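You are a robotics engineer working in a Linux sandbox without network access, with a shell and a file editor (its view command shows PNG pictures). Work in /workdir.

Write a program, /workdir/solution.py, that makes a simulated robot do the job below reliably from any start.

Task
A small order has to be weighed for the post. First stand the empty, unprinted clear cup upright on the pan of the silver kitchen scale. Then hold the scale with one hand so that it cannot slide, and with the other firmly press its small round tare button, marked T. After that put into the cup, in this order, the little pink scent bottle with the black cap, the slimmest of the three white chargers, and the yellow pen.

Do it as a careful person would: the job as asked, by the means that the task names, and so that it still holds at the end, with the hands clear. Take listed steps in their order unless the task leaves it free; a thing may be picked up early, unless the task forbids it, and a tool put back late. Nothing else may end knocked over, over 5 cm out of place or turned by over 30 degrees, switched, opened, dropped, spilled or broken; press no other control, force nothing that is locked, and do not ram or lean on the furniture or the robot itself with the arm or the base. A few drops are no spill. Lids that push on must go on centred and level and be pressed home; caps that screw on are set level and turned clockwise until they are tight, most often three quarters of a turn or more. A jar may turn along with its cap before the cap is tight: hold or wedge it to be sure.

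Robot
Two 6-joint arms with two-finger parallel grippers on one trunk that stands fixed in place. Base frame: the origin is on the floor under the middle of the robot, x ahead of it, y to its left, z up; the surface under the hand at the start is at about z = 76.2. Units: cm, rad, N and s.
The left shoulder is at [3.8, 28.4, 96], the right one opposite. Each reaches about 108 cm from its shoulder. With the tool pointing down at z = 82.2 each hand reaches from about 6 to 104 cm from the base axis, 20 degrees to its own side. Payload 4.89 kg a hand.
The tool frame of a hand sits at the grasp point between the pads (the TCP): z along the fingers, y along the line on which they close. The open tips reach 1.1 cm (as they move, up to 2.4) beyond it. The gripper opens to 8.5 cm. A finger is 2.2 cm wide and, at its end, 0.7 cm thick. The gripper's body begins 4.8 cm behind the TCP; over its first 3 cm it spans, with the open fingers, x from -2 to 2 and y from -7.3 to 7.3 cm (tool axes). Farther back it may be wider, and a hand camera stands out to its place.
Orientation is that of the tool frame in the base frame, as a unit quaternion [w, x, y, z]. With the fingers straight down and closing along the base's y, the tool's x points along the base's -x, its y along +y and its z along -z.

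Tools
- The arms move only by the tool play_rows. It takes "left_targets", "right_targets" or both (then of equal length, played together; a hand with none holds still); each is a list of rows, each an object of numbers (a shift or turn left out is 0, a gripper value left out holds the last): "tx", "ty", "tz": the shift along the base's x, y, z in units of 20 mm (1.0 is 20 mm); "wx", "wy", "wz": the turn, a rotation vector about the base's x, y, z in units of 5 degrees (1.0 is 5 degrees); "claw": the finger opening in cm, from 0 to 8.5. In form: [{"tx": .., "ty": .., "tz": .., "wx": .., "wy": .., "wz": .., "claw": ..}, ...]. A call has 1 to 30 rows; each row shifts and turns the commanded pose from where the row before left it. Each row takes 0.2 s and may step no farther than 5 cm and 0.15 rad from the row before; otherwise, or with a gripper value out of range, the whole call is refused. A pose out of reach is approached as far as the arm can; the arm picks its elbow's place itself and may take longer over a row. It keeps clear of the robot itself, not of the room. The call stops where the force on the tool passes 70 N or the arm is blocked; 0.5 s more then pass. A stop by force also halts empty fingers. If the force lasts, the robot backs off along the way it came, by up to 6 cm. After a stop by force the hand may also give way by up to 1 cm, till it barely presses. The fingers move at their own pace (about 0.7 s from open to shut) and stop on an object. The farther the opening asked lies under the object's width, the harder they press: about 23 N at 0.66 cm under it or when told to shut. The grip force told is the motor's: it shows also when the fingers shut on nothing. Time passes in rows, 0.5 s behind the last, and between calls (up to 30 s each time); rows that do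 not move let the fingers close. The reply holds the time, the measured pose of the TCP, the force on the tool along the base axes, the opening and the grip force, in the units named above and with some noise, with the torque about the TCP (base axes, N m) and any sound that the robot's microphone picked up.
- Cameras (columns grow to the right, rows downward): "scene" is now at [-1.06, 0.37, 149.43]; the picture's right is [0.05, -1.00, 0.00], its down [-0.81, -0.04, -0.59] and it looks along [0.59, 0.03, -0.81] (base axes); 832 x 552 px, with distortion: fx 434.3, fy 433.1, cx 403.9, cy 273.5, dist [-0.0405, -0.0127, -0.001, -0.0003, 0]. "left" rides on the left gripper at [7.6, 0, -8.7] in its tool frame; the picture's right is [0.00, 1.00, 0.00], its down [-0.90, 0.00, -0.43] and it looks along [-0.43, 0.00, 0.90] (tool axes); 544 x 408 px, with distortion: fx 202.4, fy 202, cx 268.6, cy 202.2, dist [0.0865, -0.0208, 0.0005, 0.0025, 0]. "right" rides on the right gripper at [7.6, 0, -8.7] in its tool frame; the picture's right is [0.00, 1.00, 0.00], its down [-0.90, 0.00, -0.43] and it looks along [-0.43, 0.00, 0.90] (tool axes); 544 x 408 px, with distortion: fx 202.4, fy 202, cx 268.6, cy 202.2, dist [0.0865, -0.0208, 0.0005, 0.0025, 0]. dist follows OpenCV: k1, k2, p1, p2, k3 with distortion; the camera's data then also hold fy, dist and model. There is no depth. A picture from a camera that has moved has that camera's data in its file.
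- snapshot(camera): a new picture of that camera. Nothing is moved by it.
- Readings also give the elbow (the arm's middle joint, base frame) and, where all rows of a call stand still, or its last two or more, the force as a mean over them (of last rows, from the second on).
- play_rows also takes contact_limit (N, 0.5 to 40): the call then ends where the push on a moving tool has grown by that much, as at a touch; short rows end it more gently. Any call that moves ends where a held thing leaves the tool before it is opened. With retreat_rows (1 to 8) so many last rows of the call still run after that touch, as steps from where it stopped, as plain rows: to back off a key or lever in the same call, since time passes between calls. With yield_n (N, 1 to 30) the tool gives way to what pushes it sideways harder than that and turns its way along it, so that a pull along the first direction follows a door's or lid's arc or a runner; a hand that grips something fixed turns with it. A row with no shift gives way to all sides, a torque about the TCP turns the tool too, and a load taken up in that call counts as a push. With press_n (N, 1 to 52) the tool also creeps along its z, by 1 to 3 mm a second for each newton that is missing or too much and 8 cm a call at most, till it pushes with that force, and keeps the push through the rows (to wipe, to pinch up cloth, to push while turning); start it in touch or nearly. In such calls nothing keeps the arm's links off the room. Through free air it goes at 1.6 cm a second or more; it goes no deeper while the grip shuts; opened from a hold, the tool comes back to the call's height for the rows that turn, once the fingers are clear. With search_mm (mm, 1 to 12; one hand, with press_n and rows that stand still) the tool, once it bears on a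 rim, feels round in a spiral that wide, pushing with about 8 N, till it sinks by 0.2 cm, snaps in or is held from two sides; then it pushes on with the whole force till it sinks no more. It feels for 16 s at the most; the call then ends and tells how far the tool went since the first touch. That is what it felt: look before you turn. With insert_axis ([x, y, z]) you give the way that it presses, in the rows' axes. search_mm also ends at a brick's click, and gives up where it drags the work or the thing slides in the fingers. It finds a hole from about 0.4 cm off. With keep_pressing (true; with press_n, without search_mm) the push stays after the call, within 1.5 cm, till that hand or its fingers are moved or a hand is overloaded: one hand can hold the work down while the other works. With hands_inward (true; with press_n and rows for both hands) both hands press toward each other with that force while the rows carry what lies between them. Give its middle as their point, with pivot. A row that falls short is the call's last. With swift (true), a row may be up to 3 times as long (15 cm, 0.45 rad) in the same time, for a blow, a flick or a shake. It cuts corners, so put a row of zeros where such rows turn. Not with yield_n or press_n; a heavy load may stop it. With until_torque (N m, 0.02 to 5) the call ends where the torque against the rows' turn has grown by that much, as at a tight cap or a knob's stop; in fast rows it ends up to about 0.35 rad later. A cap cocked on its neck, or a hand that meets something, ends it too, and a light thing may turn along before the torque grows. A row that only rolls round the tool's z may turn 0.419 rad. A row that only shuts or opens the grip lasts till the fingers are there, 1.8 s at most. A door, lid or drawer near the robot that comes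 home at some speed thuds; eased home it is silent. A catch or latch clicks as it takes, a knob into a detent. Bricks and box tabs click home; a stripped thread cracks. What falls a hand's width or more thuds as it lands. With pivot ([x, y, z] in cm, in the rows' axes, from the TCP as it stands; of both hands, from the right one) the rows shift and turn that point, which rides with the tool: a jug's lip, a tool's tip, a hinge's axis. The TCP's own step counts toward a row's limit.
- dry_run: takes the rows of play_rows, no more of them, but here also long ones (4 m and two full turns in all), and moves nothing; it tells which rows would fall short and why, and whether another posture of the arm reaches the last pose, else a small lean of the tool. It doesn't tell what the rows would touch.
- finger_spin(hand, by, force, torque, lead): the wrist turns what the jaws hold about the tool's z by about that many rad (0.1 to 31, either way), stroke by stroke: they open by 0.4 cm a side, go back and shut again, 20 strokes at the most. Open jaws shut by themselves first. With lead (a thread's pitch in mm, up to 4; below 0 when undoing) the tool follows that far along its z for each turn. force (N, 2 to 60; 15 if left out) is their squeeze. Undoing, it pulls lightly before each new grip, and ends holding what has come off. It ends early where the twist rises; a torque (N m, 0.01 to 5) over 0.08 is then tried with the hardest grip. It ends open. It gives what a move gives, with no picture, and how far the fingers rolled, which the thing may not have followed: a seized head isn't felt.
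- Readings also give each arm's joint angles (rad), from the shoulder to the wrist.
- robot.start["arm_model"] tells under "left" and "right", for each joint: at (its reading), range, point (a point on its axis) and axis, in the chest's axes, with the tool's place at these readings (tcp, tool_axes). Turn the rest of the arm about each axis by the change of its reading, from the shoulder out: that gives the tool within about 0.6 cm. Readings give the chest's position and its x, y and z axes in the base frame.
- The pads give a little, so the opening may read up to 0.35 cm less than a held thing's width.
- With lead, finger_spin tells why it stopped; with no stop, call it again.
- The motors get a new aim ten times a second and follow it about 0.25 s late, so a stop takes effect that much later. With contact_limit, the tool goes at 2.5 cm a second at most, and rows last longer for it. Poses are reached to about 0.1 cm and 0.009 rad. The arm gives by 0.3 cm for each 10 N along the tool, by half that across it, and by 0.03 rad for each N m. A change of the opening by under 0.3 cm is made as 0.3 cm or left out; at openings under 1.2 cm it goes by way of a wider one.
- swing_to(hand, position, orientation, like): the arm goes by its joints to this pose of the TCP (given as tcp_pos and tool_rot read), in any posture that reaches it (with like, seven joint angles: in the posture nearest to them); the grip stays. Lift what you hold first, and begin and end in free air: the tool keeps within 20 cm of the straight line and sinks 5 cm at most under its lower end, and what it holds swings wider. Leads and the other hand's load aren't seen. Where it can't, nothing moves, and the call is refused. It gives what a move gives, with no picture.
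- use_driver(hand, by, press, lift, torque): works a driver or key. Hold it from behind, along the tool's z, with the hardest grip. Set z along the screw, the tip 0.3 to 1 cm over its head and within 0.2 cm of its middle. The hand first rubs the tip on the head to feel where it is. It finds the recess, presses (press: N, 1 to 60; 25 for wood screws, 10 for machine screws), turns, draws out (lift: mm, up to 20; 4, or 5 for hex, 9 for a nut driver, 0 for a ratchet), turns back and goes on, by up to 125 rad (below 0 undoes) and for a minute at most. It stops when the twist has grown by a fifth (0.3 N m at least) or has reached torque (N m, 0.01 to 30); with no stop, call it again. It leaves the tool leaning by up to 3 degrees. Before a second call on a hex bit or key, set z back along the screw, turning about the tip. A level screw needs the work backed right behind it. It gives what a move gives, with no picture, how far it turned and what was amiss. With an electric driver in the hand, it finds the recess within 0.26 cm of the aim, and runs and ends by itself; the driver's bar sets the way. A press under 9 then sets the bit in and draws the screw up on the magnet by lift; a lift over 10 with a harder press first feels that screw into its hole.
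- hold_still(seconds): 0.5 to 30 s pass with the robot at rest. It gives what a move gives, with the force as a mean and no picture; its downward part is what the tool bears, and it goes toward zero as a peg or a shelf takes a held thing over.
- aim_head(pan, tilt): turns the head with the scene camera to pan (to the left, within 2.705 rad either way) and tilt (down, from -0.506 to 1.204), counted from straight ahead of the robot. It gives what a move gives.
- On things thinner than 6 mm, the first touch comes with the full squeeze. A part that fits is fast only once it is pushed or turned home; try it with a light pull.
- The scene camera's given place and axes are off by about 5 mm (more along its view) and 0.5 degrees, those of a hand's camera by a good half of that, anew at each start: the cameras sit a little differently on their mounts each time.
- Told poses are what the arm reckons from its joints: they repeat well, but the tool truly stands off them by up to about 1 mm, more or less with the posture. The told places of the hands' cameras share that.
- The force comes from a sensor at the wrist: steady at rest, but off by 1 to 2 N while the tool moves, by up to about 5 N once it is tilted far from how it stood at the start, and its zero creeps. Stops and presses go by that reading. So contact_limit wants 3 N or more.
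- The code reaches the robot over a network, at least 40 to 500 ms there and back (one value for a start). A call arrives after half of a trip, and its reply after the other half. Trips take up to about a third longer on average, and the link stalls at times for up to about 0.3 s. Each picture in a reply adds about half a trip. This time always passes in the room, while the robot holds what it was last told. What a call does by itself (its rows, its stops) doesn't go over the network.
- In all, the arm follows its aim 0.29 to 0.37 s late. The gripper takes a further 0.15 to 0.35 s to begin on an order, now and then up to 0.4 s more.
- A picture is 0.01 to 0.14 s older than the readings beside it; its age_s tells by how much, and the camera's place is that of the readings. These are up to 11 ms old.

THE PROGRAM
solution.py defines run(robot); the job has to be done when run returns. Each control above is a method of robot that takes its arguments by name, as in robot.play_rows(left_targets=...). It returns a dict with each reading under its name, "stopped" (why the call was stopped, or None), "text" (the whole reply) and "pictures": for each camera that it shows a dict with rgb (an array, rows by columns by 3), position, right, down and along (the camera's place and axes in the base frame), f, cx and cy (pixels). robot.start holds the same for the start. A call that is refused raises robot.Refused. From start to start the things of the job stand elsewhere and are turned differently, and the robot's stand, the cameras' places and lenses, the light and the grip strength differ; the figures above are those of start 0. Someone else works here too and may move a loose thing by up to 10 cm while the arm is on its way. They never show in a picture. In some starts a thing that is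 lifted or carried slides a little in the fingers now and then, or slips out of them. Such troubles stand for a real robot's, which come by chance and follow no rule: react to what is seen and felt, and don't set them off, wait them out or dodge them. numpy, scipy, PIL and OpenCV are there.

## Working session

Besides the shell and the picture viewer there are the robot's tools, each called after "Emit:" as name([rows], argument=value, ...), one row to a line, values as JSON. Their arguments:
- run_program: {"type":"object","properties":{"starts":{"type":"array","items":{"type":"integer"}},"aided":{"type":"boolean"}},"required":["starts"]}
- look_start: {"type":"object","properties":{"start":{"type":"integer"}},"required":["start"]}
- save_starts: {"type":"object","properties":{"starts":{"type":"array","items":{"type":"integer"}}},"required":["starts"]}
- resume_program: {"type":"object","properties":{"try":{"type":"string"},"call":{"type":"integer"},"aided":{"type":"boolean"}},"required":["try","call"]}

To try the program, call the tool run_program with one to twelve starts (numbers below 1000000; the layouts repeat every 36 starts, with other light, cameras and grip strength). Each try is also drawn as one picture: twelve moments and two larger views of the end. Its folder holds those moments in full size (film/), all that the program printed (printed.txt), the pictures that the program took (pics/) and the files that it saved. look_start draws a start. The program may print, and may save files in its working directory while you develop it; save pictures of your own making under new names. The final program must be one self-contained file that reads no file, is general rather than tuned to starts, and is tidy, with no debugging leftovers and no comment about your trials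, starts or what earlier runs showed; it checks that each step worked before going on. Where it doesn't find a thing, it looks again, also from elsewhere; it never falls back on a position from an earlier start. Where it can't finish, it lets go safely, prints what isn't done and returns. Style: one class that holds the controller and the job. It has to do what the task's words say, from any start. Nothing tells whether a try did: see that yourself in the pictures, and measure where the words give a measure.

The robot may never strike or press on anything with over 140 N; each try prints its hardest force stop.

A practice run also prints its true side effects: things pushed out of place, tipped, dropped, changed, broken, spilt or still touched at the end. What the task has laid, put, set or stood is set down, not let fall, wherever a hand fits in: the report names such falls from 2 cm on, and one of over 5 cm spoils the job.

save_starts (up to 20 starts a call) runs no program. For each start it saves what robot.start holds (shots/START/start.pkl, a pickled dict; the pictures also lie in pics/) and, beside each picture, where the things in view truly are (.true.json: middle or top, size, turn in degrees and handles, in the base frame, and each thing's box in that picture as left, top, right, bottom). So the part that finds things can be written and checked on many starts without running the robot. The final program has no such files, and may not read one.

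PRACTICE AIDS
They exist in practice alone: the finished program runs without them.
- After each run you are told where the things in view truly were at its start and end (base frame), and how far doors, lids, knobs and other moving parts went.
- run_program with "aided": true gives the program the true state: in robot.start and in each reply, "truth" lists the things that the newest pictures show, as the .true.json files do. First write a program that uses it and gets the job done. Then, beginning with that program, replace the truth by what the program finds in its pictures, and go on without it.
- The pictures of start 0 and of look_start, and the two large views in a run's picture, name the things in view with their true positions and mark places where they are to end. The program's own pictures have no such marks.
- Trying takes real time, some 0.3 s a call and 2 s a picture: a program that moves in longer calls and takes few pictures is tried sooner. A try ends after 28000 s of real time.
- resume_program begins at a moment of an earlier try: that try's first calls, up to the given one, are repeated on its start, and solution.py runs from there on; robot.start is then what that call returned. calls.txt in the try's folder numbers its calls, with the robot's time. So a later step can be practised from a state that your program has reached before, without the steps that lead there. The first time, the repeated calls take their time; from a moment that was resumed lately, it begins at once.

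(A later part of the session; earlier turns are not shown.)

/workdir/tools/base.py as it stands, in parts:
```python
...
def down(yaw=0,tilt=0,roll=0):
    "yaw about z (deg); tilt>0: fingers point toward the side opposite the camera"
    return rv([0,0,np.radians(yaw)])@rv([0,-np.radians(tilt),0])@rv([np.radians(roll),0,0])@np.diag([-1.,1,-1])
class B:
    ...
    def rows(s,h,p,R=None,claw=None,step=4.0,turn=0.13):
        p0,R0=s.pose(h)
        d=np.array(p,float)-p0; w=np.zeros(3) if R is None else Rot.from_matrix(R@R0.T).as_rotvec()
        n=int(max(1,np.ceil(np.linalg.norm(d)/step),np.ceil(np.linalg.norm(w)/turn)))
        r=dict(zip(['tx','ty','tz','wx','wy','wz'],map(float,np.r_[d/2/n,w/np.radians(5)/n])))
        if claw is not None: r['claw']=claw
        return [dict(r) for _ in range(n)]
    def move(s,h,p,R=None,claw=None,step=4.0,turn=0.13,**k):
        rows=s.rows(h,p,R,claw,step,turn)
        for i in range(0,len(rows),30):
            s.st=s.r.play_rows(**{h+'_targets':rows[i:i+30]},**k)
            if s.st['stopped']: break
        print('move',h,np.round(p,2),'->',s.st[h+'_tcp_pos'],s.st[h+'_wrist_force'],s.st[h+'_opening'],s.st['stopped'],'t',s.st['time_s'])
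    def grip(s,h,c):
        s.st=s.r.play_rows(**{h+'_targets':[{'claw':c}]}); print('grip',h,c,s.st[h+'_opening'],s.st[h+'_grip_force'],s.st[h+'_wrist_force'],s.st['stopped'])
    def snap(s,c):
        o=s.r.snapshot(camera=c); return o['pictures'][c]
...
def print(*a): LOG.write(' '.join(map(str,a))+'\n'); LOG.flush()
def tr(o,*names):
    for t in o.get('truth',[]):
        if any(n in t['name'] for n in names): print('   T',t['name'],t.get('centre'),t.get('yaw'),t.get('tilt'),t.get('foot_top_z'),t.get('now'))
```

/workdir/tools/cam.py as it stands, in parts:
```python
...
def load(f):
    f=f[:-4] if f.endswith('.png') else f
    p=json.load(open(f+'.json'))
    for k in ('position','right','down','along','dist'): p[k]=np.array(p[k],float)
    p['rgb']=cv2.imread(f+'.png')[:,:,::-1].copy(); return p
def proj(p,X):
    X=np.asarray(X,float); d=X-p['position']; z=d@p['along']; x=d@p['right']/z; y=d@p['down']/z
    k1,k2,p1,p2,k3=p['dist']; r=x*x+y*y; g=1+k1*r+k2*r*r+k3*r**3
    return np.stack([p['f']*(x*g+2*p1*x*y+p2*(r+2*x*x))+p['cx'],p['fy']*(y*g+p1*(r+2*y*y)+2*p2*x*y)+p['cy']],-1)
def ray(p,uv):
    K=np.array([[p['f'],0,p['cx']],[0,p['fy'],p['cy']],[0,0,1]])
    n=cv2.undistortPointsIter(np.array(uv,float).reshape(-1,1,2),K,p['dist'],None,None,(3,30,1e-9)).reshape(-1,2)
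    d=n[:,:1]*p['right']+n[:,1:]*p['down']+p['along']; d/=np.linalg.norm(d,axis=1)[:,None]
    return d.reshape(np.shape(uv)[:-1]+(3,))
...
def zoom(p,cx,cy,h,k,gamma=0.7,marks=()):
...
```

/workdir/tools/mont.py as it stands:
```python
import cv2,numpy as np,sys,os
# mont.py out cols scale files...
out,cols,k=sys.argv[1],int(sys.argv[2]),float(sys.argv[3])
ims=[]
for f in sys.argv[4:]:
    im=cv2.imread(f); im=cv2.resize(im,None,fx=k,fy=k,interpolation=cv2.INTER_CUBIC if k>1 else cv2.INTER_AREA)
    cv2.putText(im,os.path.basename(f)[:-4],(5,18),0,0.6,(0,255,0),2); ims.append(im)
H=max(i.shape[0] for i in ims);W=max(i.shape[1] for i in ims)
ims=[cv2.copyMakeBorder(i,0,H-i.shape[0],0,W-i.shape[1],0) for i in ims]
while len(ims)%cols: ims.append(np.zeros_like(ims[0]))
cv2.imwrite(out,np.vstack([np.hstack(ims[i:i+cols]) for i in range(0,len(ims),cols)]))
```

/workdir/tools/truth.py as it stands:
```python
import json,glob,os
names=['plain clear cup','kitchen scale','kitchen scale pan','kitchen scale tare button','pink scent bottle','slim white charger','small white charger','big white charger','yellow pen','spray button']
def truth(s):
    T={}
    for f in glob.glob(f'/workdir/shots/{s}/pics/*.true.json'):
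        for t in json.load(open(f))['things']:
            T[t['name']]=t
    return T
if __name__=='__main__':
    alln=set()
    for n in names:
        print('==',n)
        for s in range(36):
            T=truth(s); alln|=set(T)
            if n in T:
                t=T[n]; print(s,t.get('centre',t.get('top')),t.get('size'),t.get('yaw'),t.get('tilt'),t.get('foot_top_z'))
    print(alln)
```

View /workdir/view/a.png

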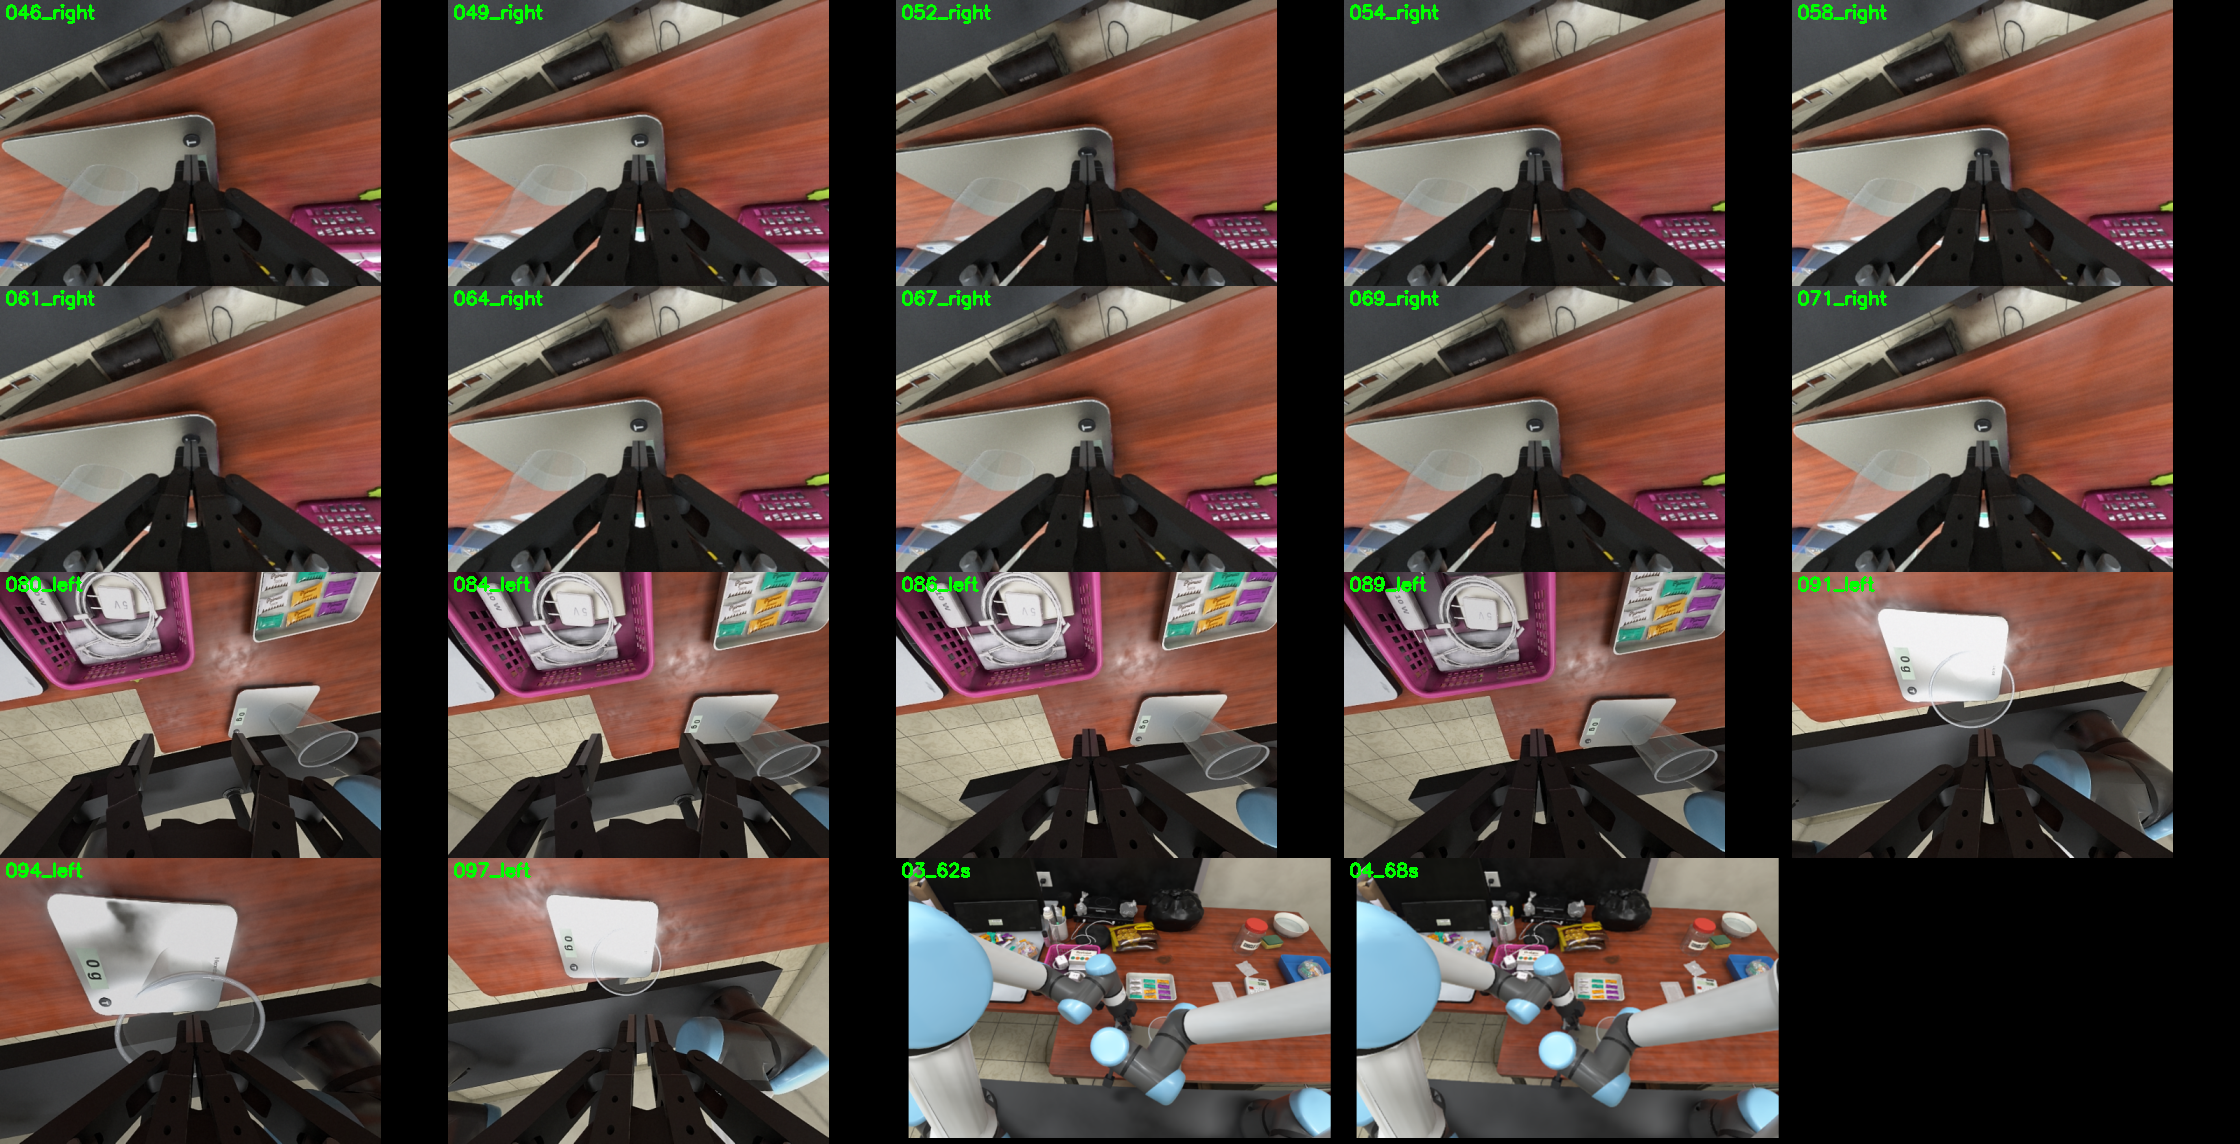

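```bash
cd /workdir; grep -n -E ' (83|84)\.' runs/006_start0/calls.txt; cat tools/base.py > solution.py; cat >> solution.py <<'E'
def run(robot):
    b=B(robot); A=np.array
    C=A([29.2,-13.7,0])
    b.move('left',[50,20,103],down(0,0))
    R=down(90,0); P=A([59.7,29.1,79.1+2.0])
    b.move('left',P+[0,0,20],R,claw=6.7); b.move('left',P+[0,0,6]); b.snap('left')
    b.move('left',P,step=.7,contact_limit=4); b.snap('left'); b.grip('left',0); tr(robot.snapshot(camera='left'),'slim','basket','big')
    b.move('left',P+[0,0,20],step=2); tr(robot.snapshot(camera='left'),'slim','basket')
    b.move('left',C+[0,0,101],step=3); tr(robot.snapshot(camera='left'),'slim','cup')
    b.move('left',C+[0,0,91.5],step=1,contact_limit=4);tr(robot.snapshot(camera='left'),'slim','bottle','cup')
    b.grip('left',b.st['left_opening']+0.7); print(b.st['text'][-300:]); b.move('left',C+[0,0,106],step=2);tr(robot.snapshot(camera='left'),'slim','bottle','cup')
E
```

```text
61:61 83.8 s play_rows
62:62 83.9 s snapshot
```

Emit:
resume_program(try="006_start0", call=61, aided=true)

```text
start 0: the program ran to its end; ended at 116 s after 17 calls; force stops 0; side effects: none; picture: runs/007_start0/film.png
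truly, at the start (base frame, cm): plain clear cup middle [41.7, -31.1, 82.9], turned 120.0 degrees; kitchen scale pan top [29.3, -12.1, 78.0], turned 171.0 degrees; kitchen scale middle [29.6, -10.3, 77.1], turned 171.0 degrees; kitchen scale tare button middle [25.6, -0.9, 78.1], slid to -0.0 (shut 0.0, open 0.2); pink scent bottle middle [83.4, 37.2, 79.2], turned -90.0 degrees; slim white charger middle [59.7, 29.1, 79.6], turned 180.0 degrees; yellow pen middle [92.5, 29.9, 84.4], turned -91.0 degrees; small white charger middle [59.3, 20.4, 80.5], turned 80.0 degrees; long coiled cable middle [58.5, 20.0, 80.0], turned -90.0 degrees; spray button middle [80.7, 32.0, 98.0], slid to -0.0 (shut 0.0, open 0.6); narrow coiled cable middle [53.7, 22.5, 78.4], turned 90.0 degrees; gum packet middle [52.6, -17.9, 76.9], turned -93.0 degrees; gum packet middle [55.5, -17.9, 76.9], turned -92.0 degrees; big white charger middle [66.5, 25.8, 81.2], turned -149.0 degrees; gum packet middle [58.4, -17.9, 76.9], turned -97.0 degrees; flat white case middle [54.4, 22.8, 77.3], turned -90.0 degrees
truly, at the end (base frame, cm): 
truly, parts that move: kitchen scale tare button slides from 0 (shut) to 2 (open) mm: -0 at the start, -0 to -0 on the way, -0 at the end; spray button slides from 0 (shut) to 6 (open) mm: -0 at the start, -0 to -0 on the way, -0 at the end
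```

```bash
cd /workdir; R=runs/007_start0; cut -c1-200 $R/log.txt | grep -v -e '^chest' -e '^head' -e joints -e elbow;  python3 tools/mont.py view/a.png 4 0.7 $(ls $R/pics/*left.png | tail -7)
```

```text
move left [ 50  20 103] -> [50.06, 20.07, 103.06] [-1.1, -0.6, 0.3] 0.0 None t 87.6
move left [ 59.7  29.1 101.1] -> [59.71, 28.94, 101.07] [-0.4, -0.5, 0.2] 6.73 None t 91.1
move left [59.7 29.1 87.1] -> [59.63, 29.13, 87.16] [-1.3, 0.1, 0.2] 6.73 None t 92.7
move left [59.7 29.1 81.1] -> [59.77, 29.14, 81.09] [-0.9, 0.4, 0.5] 6.73 None t 96.2
grip left 0 6.01 22.7 [-1.5, 0.2, 0.5] None
   T slim white charger [59.8, 29.1, 79.6] 180.0 1 [78.6, 80.6] None
   T big white charger [66.5, 25.8, 81.2] -149.0 0 [79.7, 82.8] None
   T magenta basket [62.7, 21.4, 79.9] -90.0 0 [76.2, 83.6] None
move left [ 59.7  29.1 101.1] -> [59.67, 29.13, 101.12] [-0.4, 0.3, -0.4] 6.01 None t 102.0
   T slim white charger [59.7, 29.1, 99.7] 180.0 1 [98.6, 100.7] None
   T magenta basket [62.7, 21.4, 79.9] -90.0 0 [76.2, 83.6] None
move left [ 29.2 -13.7 101. ] -> [29.19, -13.68, 100.94] [-1.2, 0.1, -0.8] 6.01 None t 106.7
move left [ 29.2 -13.7  91.5] -> [29.23, -13.61, 91.61] [-0.8, 0.1, -0.4] 6.01 None t 111.6
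grip left 6.71 6.67 0.1 [-1.5, 0.2, 0.6] None
ht_joint angles: [-0.347, -0.426, 0.0, 2.138, 1.712, 1.571, -0.347]
move left [ 29.2 -13.7 106. ] -> [29.22, -13.71, 106.03] [-0.9, -0.1, -0.1] 6.73 None t 115.8
```

View /workdir/view/a.png

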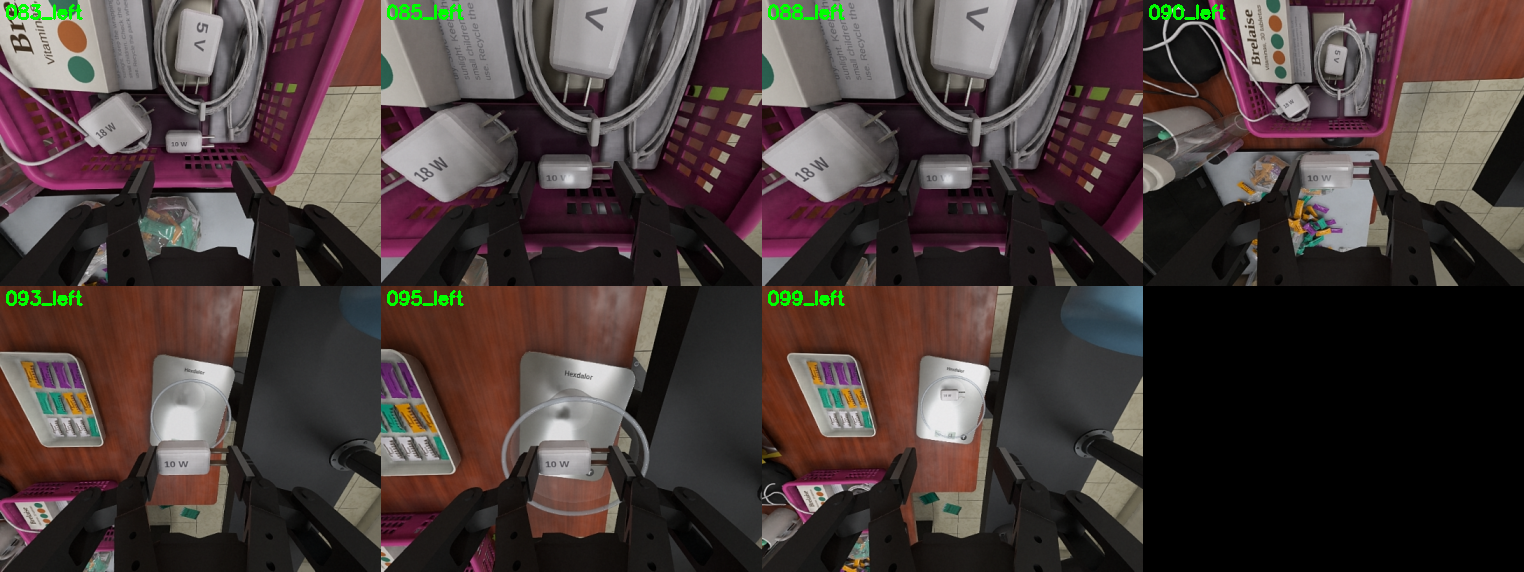

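```bash
cd /workdir; cat tools/base.py > solution.py; cat >> solution.py <<'E'
def run(robot):
    b=B(robot); A=np.array
    C=A([29.2,-13.7,0])
    R=down(-70,20); tip=A([83.4,37.2,82.6]); P=tip-R[:,2]*2.3
    b.move('left',[55,45,105],R,claw=4.5); b.move('left',P-R[:,2]*18)
    b.move('left',P-R[:,2]*6,step=2)
    b.move('left',P,step=1,contact_limit=5)
    b.grip('left',0)
    b.move('left',P+[0,1,3],step=1); b.move('left',P+[-3,8,15],step=2)
    b.move('left',[55,35,103],step=3); R2=down(0,10)
    b.move('left',C+[0,0,103],R2,step=3)
    b.move('left',C+[0,0,88.6],step=1,contact_limit=4);tr(robot.snapshot(camera='left'),'bottle','cup')
    b.grip('left',b.st['left_opening']+0.5); b.move('left',C+[0,0,103],step=2);tr(robot.snapshot(camera='left'),'bottle','cup')
    R=down(90,0); P=A([59.7,29.1,79.1+2.0])
    b.move('left',P+[0,0,20],R,claw=6.7); b.move('left',P+[0,0,6])
    b.move('left',P,step=.7,contact_limit=4); b.grip('left',0)
    b.move('left',P+[0,0,20],step=2)
    b.move('left',C+[0,0,101],step=3)
    b.move('left',C+[0,0,91.5],step=1,contact_limit=4);tr(robot.snapshot(camera='left'),'slim','bottle','cup')
    b.grip('left',b.st['left_opening']+0.7); b.move('left',C+[0,0,106],step=2);tr(robot.snapshot(camera='left'),'slim','bottle','cup')
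    a=A([.117,-.19,.975]); h=A([np.cos(.5),np.sin(.5),0]); h-=a*(h@a); h/=np.linalg.norm(h); t=np.radians(35)
    z=-a*np.cos(t)+h*np.sin(t); x=-h*np.cos(t)-a*np.sin(t); R=np.c_[x,np.cross(z,x),z]
    tip=A([92.5,29.9,84.4])+a*5.2; P=tip-R[:,2]*1.8
    b.move('left',[60,15,108],R,claw=3.0); b.move('left',P-R[:,2]*14); b.snap('left')
    b.move('left',P-R[:,2]*5,step=2); b.snap('left')
    b.move('left',P,step=1,contact_limit=5); b.snap('left'); b.grip('left',0); tr(robot.snapshot(camera='left'),'pen','mug')
    b.move('left',P+a*13,step=1.5); tr(robot.snapshot(camera='left'),'pen','mug')
    b.move('left',[70,15,106],step=3); b.move('left',C+[0,0,108],down(0,35),step=3); tr(robot.snapshot(camera='left'),'pen','cup')
    b.move('left',C+[-2.5,1.5,108]); b.move('left',C+[-2.5,1.5,92.5],step=1,contact_limit=3); tr(robot.snapshot(camera='left'),'pen','cup')
    b.grip('left',3); b.move('left',C+[-6,1.5,106],step=2); b.snap('left'); b.move('left',[50,25,110],down(0,0)); robot.hold_still(seconds=2); tr(robot.snapshot(camera='scene'),'pen','cup','slim','bottle')
E
```

```text
(no output)
```

Emit:
resume_program(try="006_start0", call=61, aided=true)

```text
start 0: the program ran to its end; ended at 192 s after 48 calls; force stops 0; side effects: none; picture: runs/008_start0/film.png
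truly, at the start (base frame, cm): plain clear cup middle [41.7, -31.1, 82.9], turned 120.0 degrees; kitchen scale pan top [29.3, -12.1, 78.0], turned 171.0 degrees; kitchen scale middle [29.6, -10.3, 77.1], turned 171.0 degrees; kitchen scale tare button middle [25.6, -0.9, 78.1], slid to -0.0 (shut 0.0, open 0.2); pink scent bottle middle [83.4, 37.2, 79.2], turned -90.0 degrees; slim white charger middle [59.7, 29.1, 79.6], turned 180.0 degrees; yellow pen middle [92.5, 29.9, 84.4], turned -91.0 degrees; small white charger middle [59.3, 20.4, 80.5], turned 80.0 degrees; long coiled cable middle [58.5, 20.0, 80.0], turned -90.0 degrees; spray button middle [80.7, 32.0, 98.0], slid to -0.0 (shut 0.0, open 0.6); narrow coiled cable middle [53.7, 22.5, 78.4], turned 90.0 degrees; gum packet middle [52.6, -17.9, 76.9], turned -93.0 degrees; gum packet middle [55.5, -17.9, 76.9], turned -92.0 degrees; big white charger middle [66.5, 25.8, 81.2], turned -149.0 degrees; gum packet middle [58.4, -17.9, 76.9], turned -97.0 degrees; flat white case middle [54.4, 22.8, 77.3], turned -90.0 degrees
truly, at the end (base frame, cm): plain clear cup middle [29.1, -13.7, 84.7], turned 120.0 degrees; kitchen scale pan top [29.3, -12.1, 78.0], turned 171.0 degrees; kitchen scale middle [29.6, -10.3, 77.1], turned 171.0 degrees; kitchen scale tare button middle [25.6, -0.9, 78.1], slid to -0.0 (shut 0.0, open 0.2); pink scent bottle middle [29.5, -13.8, 81.4], turned -26.0 degrees; slim white charger middle [59.7, 29.1, 79.6], turned 180.0 degrees; yellow pen middle [30.6, -12.2, 85.6], turned -115.0 degrees; small white charger middle [59.3, 20.4, 80.5], turned 80.0 degrees; long coiled cable middle [58.5, 20.0, 80.0], turned -90.0 degrees; narrow coiled cable middle [53.7, 22.5,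 78.4], turned 90.0 degrees; flat empty bag middle [56.1, -44.0, 76.4]; flat white case middle [54.4, 22.8, 77.3], turned -90.0 degrees; big white charger middle [66.5, 25.8, 81.2], turned -149.0 degrees; lime plastic token middle [48.2, 22.4, 76.4], turned -90.0 degrees; spray button middle [80.7, 32.0, 98.0], slid to -0.0 (shut 0.0, open 0.6); black scent cap middle [29.5, -13.8, 85.6], turned -26.0 degrees
truly, parts that move: kitchen scale tare button slides from 0 (shut) to 2 (open) mm: -0 at the start, -0 to -0 on the way, -0 at the end; spray button slides from 0 (shut) to 6 (open) mm: -0 at the start, -0 to -0 on the way, -0 at the end
```

```bash
cd /workdir; R=runs/008_start0; cut -c1-170 $R/log.txt | grep -v -e '^chest' -e '^head' -e joints -e elbow | sed -n '10,70p';  python3 tools/mont.py view/a.png 4 0.7 $(ls $R/pics/*left.png | tail -12)
```

```text
move left [ 29.2 -13.7  88.6] -> [29.31, -13.75, 88.88] [0.7, 0.4, 0.4] 2.51 stopped in row 15 (left hand): the force on the tool changed by as much as was asked; the com
grip left 3.01 2.51 0.0 [0.9, 0.7, 0.4] None
move left [ 29.2 -13.7 103. ] -> [29.23, -13.64, 102.99] [-0.1, 0.8, -0.7] 3.04 None t 123.4
move left [ 59.7  29.1 101.1] -> [59.73, 29.12, 101.02] [-0.9, 0.3, -0.4] 6.73 None t 127.4
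move left [59.7 29.1 87.1] -> [59.65, 29.1, 87.08] [-0.5, 0.5, 0.2] 6.73 None t 129.1
move left [59.7 29.1 81.1] -> [59.78, 29.11, 81.22] [-0.3, 0.2, 0.5] 6.73 None t 132.2
grip left 0 6.01 22.9 [-0.4, 0.7, 3.3] None
move left [ 59.7  29.1 101.1] -> [59.72, 29.11, 91.17] [-1.1, 0.3, -0.6] 0.93 stopped in row 6 (left hand): the held thing left the tool; the commanded pose is now the me
move left [ 29.2 -13.7 101. ] -> [29.11, -13.74, 101.05] [-0.6, 0.7, 0.2] 0.0 None t 140.9
move left [ 29.2 -13.7  91.5] -> [29.22, -13.76, 91.62] [-0.6, 0.5, 0.4] 0.0 None t 145.5
grip left 0.7 0.81 0.0 [-0.7, 0.2, 0.7] None
move left [ 29.2 -13.7 106. ] -> [29.19, -13.63, 106.0] [-1.1, 0.7, -0.1] 0.81 None t 149.7
move left [ 60  15 108] -> [59.99, 15.01, 107.97] [2.4, -0.1, -0.8] 3.01 None t 153.0
move left [ 86.68  22.09 102.19] -> [86.69, 21.97, 102.2] [2.0, 1.1, -0.9] 3.01 None t 155.4
move left [90.34 25.98 94.95] -> [90.39, 25.94, 94.99] [2.9, 0.4, -0.9] 3.01 None t 157.5
move left [92.38 28.13 90.92] -> [92.34, 28.19, 90.87] [1.3, 0.4, -0.5] 3.01 None t 160.6
grip left 0 1.08 22.7 [1.3, 0.2, -0.2] None
   T yellow pen [92.5, 29.9, 84.4] -91.0 13 [76.7, 92.1] None
   T black pen [93.3, 33.5, 84.2] -89.0 13 [76.7, 91.8] None
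   T orange pen [91.5, 34.9, 84.0] -90.0 13 [76.7, 91.4] None
   T white mug [89.1, 32.5, 81.0] 169.0 0 [76.2, 85.8] None
move left [ 93.9   25.66 103.59] -> [93.9, 25.72, 103.69] [1.9, 1.0, -0.8] 1.08 None t 165.4
   T yellow pen [94.0, 27.4, 97.2] -91.0 13 [89.5, 105.0] None
   T black pen [93.3, 33.5, 84.2] -89.0 13 [76.7, 91.8] None
   T orange pen [91.5, 34.9, 84.0] -90.0 13 [76.7, 91.4] None
   T white mug [89.1, 32.5, 81.0] 169.0 0 [76.2, 85.8] None
move left [ 70  15 106] -> [69.96, 14.97, 105.97] [2.5, 0.4, -0.6] 1.08 None t 168.3
move left [ 29.2 -13.7 108. ] -> [29.18, -13.73, 108.04] [0.6, 1.7, -1.4] 1.08 None t 172.6
move left [ 26.7 -12.2 108. ] -> [26.73, -12.2, 107.98] [2.6, 1.9, -1.1] 1.08 None t 173.9
move left [ 26.7 -12.2  92.5] -> [26.69, -12.24, 92.73] [1.2, 0.9, 0.2] 1.08 stopped in row 16 (left hand): the force on the tool changed by as much as was asked; the com
grip left 3 3.01 0.1 [1.1, 1.1, -0.7] None
move left [ 23.2 -12.2 106. ] -> [23.18, -12.16, 106.03] [1.3, 1.2, -1.3] 3.01 None t 185.1
move left [ 50  25 110] -> [49.97, 25.09, 110.04] [-0.4, 0.8, 0.1] 3.01 None t 188.6
   T plain clear cup [29.1, -13.7, 84.7] 120.0 0 [78.0, 91.4] None
   T pink scent bottle [29.5, -13.8, 81.4] -26.0 0 [78.4, 84.4] None
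   T slim white charger [59.7, 29.1, 79.6] 180.0 0 [78.6, 80.6] None
   T yellow pen [30.6, -12.2, 85.6] -115.0 23 [78.1, 93.0] None
```

View /workdir/view/a.png

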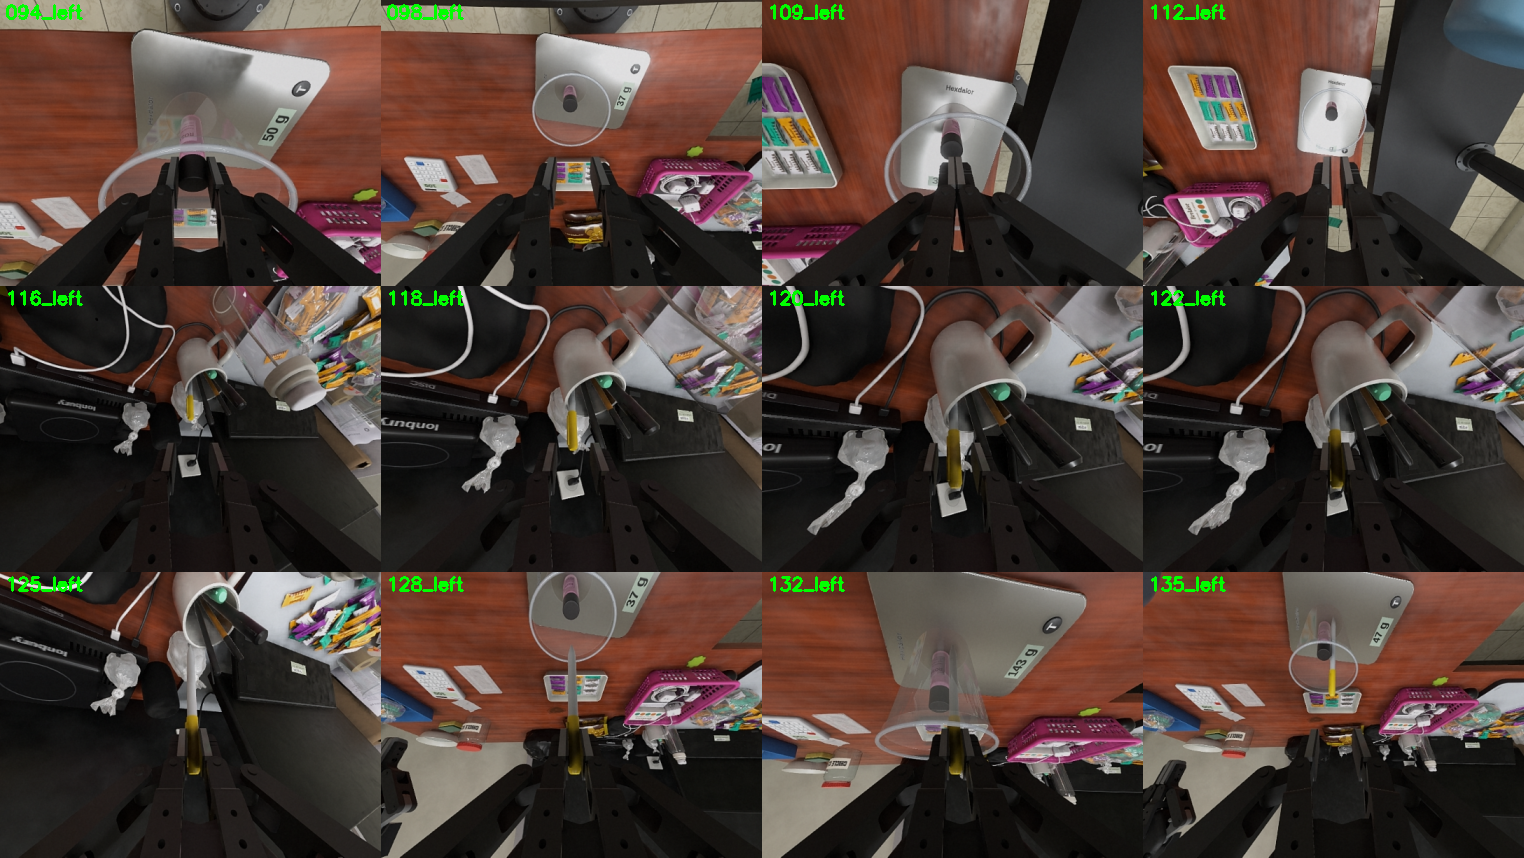

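```bash
cd /workdir
python3 - <<'E'
import sys; sys.path.insert(0,'tools')
from cam import *
import glob,time
from scipy.optimize import least_squares
from scipy.spatial.transform import Rotation as Rot
P=[load(f) for f in sorted(glob.glob('runs/003_start0/pics/*left.png'))]
sift=cv2.SIFT_create(1500,contrastThreshold=0.015)
def feats(p):
    g=cv2.cvtColor(p['rgb'],cv2.COLOR_RGB2GRAY); m=np.zeros_like(g); m[:228]=255
    k,d=sift.detectAndCompute(g,m); uv=np.array([a.pt for a in k])-0.25
    C=np.c_[p['right'],p['down'],p['along']]
    return ray(p,uv)@C,d,C,p['position']
t=time.time(); F=[feats(p) for p in P]
def gap(x,M):
    a,Ca,pa,b,Cb,pb=M; Q=Rot.from_rotvec(x[3:]).as_matrix()
    a=np.einsum('nij,nj->ni',Ca,a@Q.T); b=np.einsum('nij,nj->ni',Cb,b@Q.T); d=pb+Cb@x[:3]-pa-Ca@x[:3]
    n=np.cross(a,b); s=np.linalg.norm(n,axis=1); return (d*n).sum(1)/s,(np.cross(d,b)*n).sum(1)/s**2,s
def cal(idx):
    M=[]
    for i in idx:
        for j in idx:
            if j<=i: continue
            for m,n in cv2.BFMatcher().knnMatch(F[i][1],F[j][1],k=2):
                if m.distance<.75*n.distance: M.append((F[i][0][m.queryIdx],F[i][2],F[i][3],F[j][0][m.trainIdx],F[j][2],F[j][3]))
    M=[np.array(c) for c in zip(*M)]; g,r,s=gap(np.zeros(6),M); ok=(abs(g)<1.5)&(r>10)&(r<70)&(s>.1); M=[c[ok] for c in M]; r=r[ok]
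    o=least_squares(lambda x:np.r_[gap(x,M)[0]/r*202/.5,x[:3]/.3,x[3:]/.006],np.zeros(6),loss='soft_l1',x_scale=[1,1,1,.02,.02,.02])
    print(idx,ok.sum(),o.x[:3].round(2),np.degrees(o.x[3:]).round(2),np.median(abs(o.fun)).round(2),np.sqrt(np.diag(np.linalg.inv(o.jac.T@o.jac)))[:3].round(2))
cal(range(9)); cal([0,1,2,3,4]); cal([3,4,5,6]); cal([1,3,6,7,8]); print(time.time()-t)
a=load('runs/005_start0/pics/044_left'); b=load('runs/003_start0/pics/024_right'); c=load('runs/004_start0/pics/005_right');d=load('shots/0/pics/000_scene')
cv2.imwrite('view/a.png',np.hstack([zoom(c,440,100,100,3),zoom(b,280,100,100,3)]))
E
```

```text
range(0, 9) 520 [-0.36 -0.    0.21] [-0.16  0.17  0.37] 0.53 [0.03 0.05 0.03]
[0, 1, 2, 3, 4] 170 [-0.5  -0.31  0.27] [-0.16  0.31  0.49] 0.62 [0.1  0.3  0.15]
[3, 4, 5, 6] 200 [-0.3   0.19  0.11] [0.14 0.03 0.72] 0.61 [0.08 0.14 0.11]
[1, 3, 6, 7, 8] 266 [-0.38  0.03  0.16] [-0.09  0.23  0.37] 0.38 [0.05 0.09 0.04]
1.0857722759246826
```

View /workdir/view/a.png

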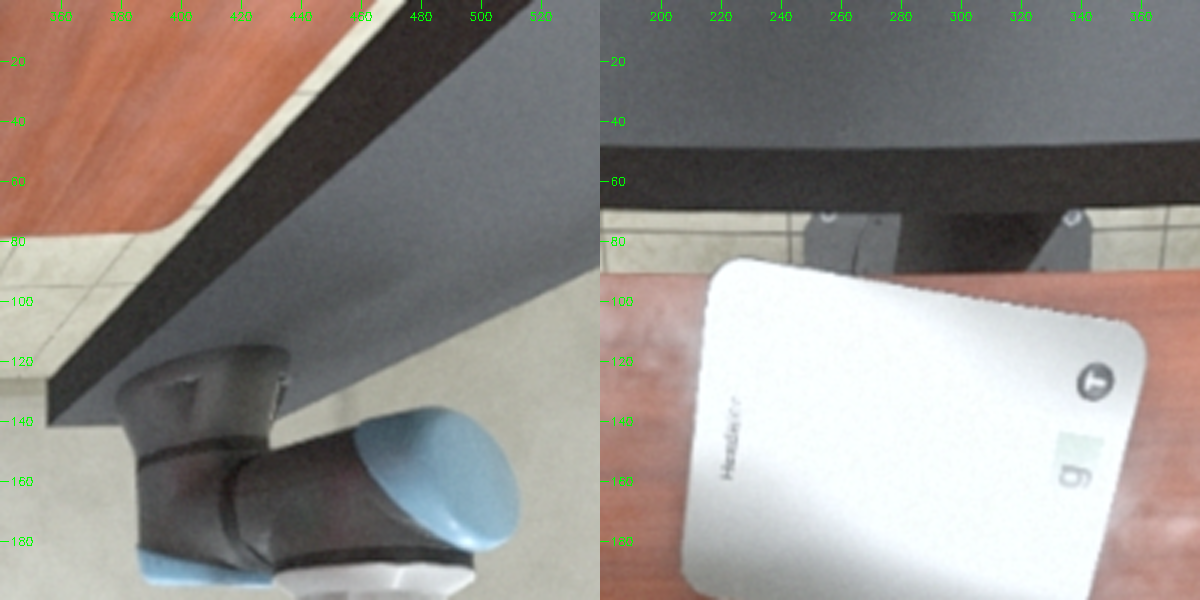

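```bash
cd /workdir; python3 - <<'E'
import sys; sys.path.insert(0,'tools')
from cam import *
from truth import truth
b=load('runs/003_start0/pics/024_right'); c=load('runs/004_start0/pics/005_right')
for ub,uc in (((280,49),(440,67)),((280,69),(440,43))):
    r1,r2=ray(b,ub)[[0,2]],ray(c,uc)[[0,2]]
    t=np.linalg.solve(np.c_[r1,-r2],(c['position']-b['position'])[[0,2]]); print('plate x,z',b['position'][[0,2]]+t[0]*r1)
ims=[]
for s in range(36):
    T=truth(s)
    if not T: continue
    p=load(f'shots/{s}/pics/000_scene'); u,v=proj(p,np.array(T['pink scent bottle']['centre'])+[3,-4,6])
    if v<0: continue
    ims.append(zoom(p,u,v,45,2,gamma=1))
    q=load(f'shots/{s}/pics/000_left')
    def col(p,X):
        u,v=proj(p,X).round().astype(int); return np.median(p['rgb'][max(v-1,0):v+2,max(u-1,0):u+2].reshape(-1,3),0).astype(int)
    B=np.array(T['pink scent bottle']['centre']); Y=np.array(T['yellow pen']['centre'])+[.6,-1,5.2]
    if s%2==0: print(s,'pink',col(p,B),col(q,B),'yellow',col(p,Y),'table',col(p,[45,-22,76.2]),col(load(f'shots/{s}/pics/000_right'),[66,-25,76.2]),'board',col(p,[55,45,78]+(B-[83.4,37.2,79.2])))
while len(ims)%9: ims.append(ims[0]*0)
cv2.imwrite('view/a.png',np.vstack([np.hstack(ims[i:i+9]) for i in range(0,len(ims),9)]))
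E
```

```text
plate x,z [16.35194908 79.92333089]
plate x,z [16.89024811 75.72652758]
0 pink [144  84 100] [119  73  89] yellow [47 42 38] table [151  71  44] [135  69  48] board [208 202 200]
2 pink [92 59 65] [107  67  81] yellow [6 5 5] table [128  63  41] [93 44 29] board [181 186 192]
4 pink [173 108 122] [116  71  86] yellow [237 193  36] table [160 146 126] [163 117  61] board [255 247 246]
6 pink [139  84  98] [120  77  88] yellow [136 111  27] table [148  71  44] [133  64  42] board [202 201 199]
8 pink [129  92 109] [121  76  91] yellow [198 171  66] table [146  72  48] [131  61  39] board [208 209 217]
10 pink [105  62  70] [102  70  83] yellow [75 57  3] table [131  61  37] [133 100  85] board [143 140 135]
12 pink [103  80  85] [105  66  79] yellow [9 6 0] table [118  56  34] [106  54  35] board [175 178 179]
14 pink [87 66 63] [115  74  87] yellow [12 11 11] table [147  70  43] [112  51  30] board [226 231 234]
18 pink [121  84  91] [111  70  79] yellow [137 122  75] table [115  51  28] [129  59  34] board [174 172 168]
20 pink [133  83 102] [135  89 104] yellow [193 160  22] table [144  70  48] [119  59  39] board [200 201 210]
22 pink [113  69  82] [137  86 100] yellow [114  94  21] table [130  64  42] [117  56  36] board [186 191 197]
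26 pink [146 105 131] [106  75  96] yellow [211 188  55] table [129  68  47] [108  59  41] board [227 247 255]
28 pink [112  72  85] [130  82  96] yellow [184 156  23] table [132  63  39] [124  60  40] board [181 188 191]
30 pink [162 109 124] [130  80  95] yellow [206 178 104] table [171  81  52] [144  70  47] board [246 236 232]
34 pink [125 100  98] [124  76  84] yellow [44 30  0] table [135  61  36] [128  61  37] board [166 162 154]
```

View /workdir/view/a.png

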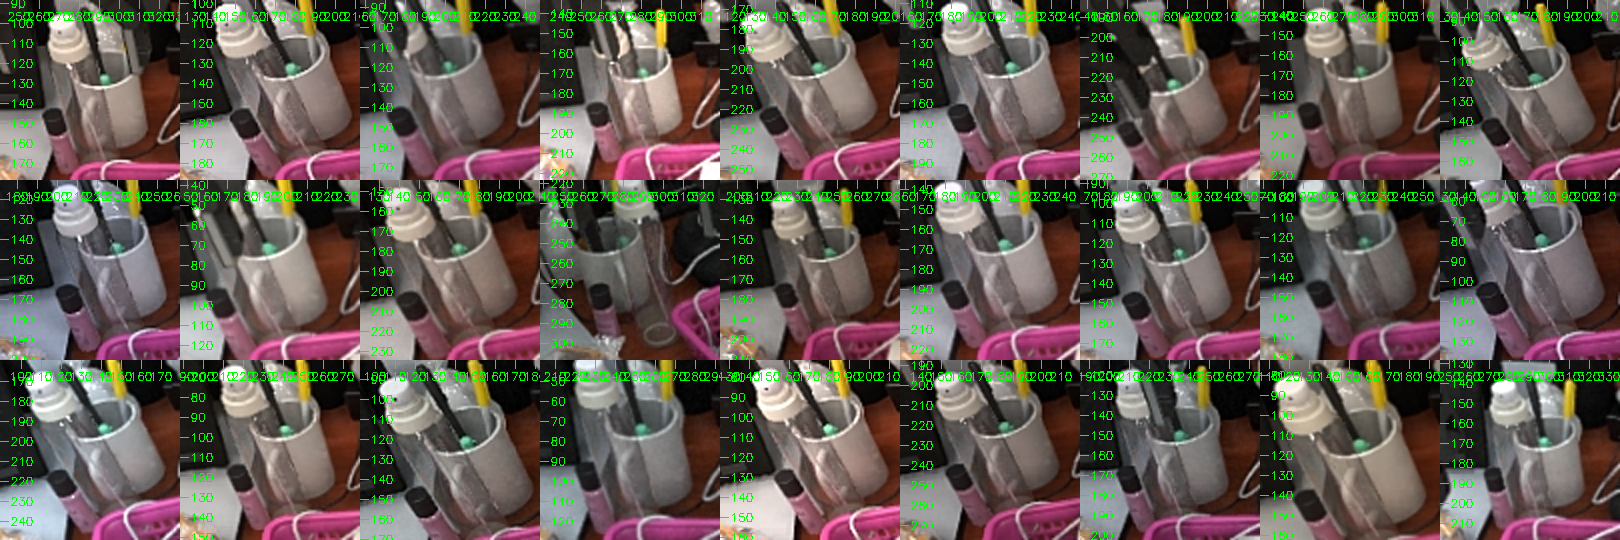

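```bash
cd /workdir
cat tools/base.py > solution.py; cat >> solution.py <<'E'
def run(robot):
    b=B(robot); A=np.array
    C=A([29.2,-13.7,0])
    b.move('left',[50,20,103],down(0,0))
    R=down(90,0); P=A([59.7,29.1,79.1+2.0])
    b.move('left',P+[0,0,20],R,claw=6.7); b.move('left',P+[0,0,6])
    b.move('left',P,step=.7,contact_limit=4); b.grip('left',0)
    b.move('left',P+[0,0,10],step=1.5); tr(robot.snapshot(camera='left'),'slim')
    RL=down(0,0,-45); print(RL.round(2)); M=A([50,3,92.])
    b.move('left',M-RL[:,2]*1.5,RL,step=3); tr(robot.snapshot(camera='left'),'slim')
    RR=down(90,45); print(RR.round(2)); G=M-RR[:,2]*(1.3+2.3)
    b.move('right',G-RR[:,2]*14,RR,claw=4.0); b.snap('right')
    b.move('right',G-RR[:,2]*5,step=2); b.snap('right')
    o=robot.dry_run(right_targets=b.rows('right',G,step=.7)); print(o['text'])
    b.move('right',G,step=.7,contact_limit=4); b.snap('right'); b.snap('left')
    b.grip('right',0); print(b.st['left_wrist_force']); b.grip('left',6.8); b.snap('right')
    b.move('left',M-RL[:,2]*14,step=2); tr(robot.snapshot(camera='right'),'slim'); b.snap('left')
    b.move('right',[45,-5,102],down(90,0)); b.move('right',C+[0,0,102]);tr(robot.snapshot(camera='right'),'slim')
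    b.move('right',C+[0,0,89.7],step=1,contact_limit=3);tr(robot.snapshot(camera='right'),'slim','cup')
    b.grip('right',3.1); b.move('right',C+[0,0,106],step=2);tr(robot.snapshot(camera='right'),'slim','cup')
E
```

```text
(no output)
```

Emit:
resume_program(try="006_start0", call=61, aided=true)

```text
start 0: the program ran to its end; ended at 135 s after 31 calls; force stops 0; side effects: none; picture: runs/009_start0/film.png
truly, at the start (base frame, cm): plain clear cup middle [41.7, -31.1, 82.9], turned 120.0 degrees; kitchen scale pan top [29.3, -12.1, 78.0], turned 171.0 degrees; kitchen scale middle [29.6, -10.3, 77.1], turned 171.0 degrees; kitchen scale tare button middle [25.6, -0.9, 78.1], slid to -0.0 (shut 0.0, open 0.2); pink scent bottle middle [83.4, 37.2, 79.2], turned -90.0 degrees; slim white charger middle [59.7, 29.1, 79.6], turned 180.0 degrees; yellow pen middle [92.5, 29.9, 84.4], turned -91.0 degrees; small white charger middle [59.3, 20.4, 80.5], turned 80.0 degrees; long coiled cable middle [58.5, 20.0, 80.0], turned -90.0 degrees; spray button middle [80.7, 32.0, 98.0], slid to -0.0 (shut 0.0, open 0.6); narrow coiled cable middle [53.7, 22.5, 78.4], turned 90.0 degrees; gum packet middle [52.6, -17.9, 76.9], turned -93.0 degrees; gum packet middle [55.5, -17.9, 76.9], turned -92.0 degrees; big white charger middle [66.5, 25.8, 81.2], turned -149.0 degrees; gum packet middle [58.4, -17.9, 76.9], turned -97.0 degrees; flat white case middle [54.4, 22.8, 77.3], turned -90.0 degrees
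truly, at the end (base frame, cm): plain clear cup middle [29.2, -13.7, 84.7], turned 120.0 degrees; kitchen scale pan top [29.3, -12.1, 78.0], turned 171.0 degrees; kitchen scale middle [29.6, -10.3, 77.1], turned 171.0 degrees; kitchen scale tare button middle [25.6, -0.9, 78.1], slid to -0.0 (shut 0.0, open 0.2); pink scent bottle middle [83.4, 37.2, 79.2], turned -90.0 degrees; slim white charger middle [29.0, -13.9, 81.4], turned -41.0 degrees; yellow pen middle [92.5, 29.9, 84.4], turned -91.0 degrees; small white charger middle [59.3, 20.4, 80.5], turned 80.0 degrees; long coiled cable middle [58.5, 20.0, 80.0], turned -90.0 degrees; narrow coiled cable middle [53.7, 22.5, 78.4], turned 90.0 degrees; silver tin middle [60.4, 17.8, 77.9], turned -90.0 degrees; flat white case middle [54.4, 22.8, 77.3], turned -90.0 degrees; lime plastic token middle [48.2, 22.4, 76.4], turned -90.0 degrees; magenta basket middle [62.7, 21.4, 79.9], turned -90.0 degrees; vitamin box middle [70.0, 17.2, 81.4], turned -93.0 degrees; big white charger middle [66.5, 25.8, 81.2], turned -149.0 degrees
truly, parts that move: kitchen scale tare button slides from 0 (shut) to 2 (open) mm: -0 at the start, -0 to -0 on the way, -0 at the end; spray button slides from 0 (shut) to 6 (open) mm: -0 at the start, -0 to -0 on the way, -0 at the end
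```

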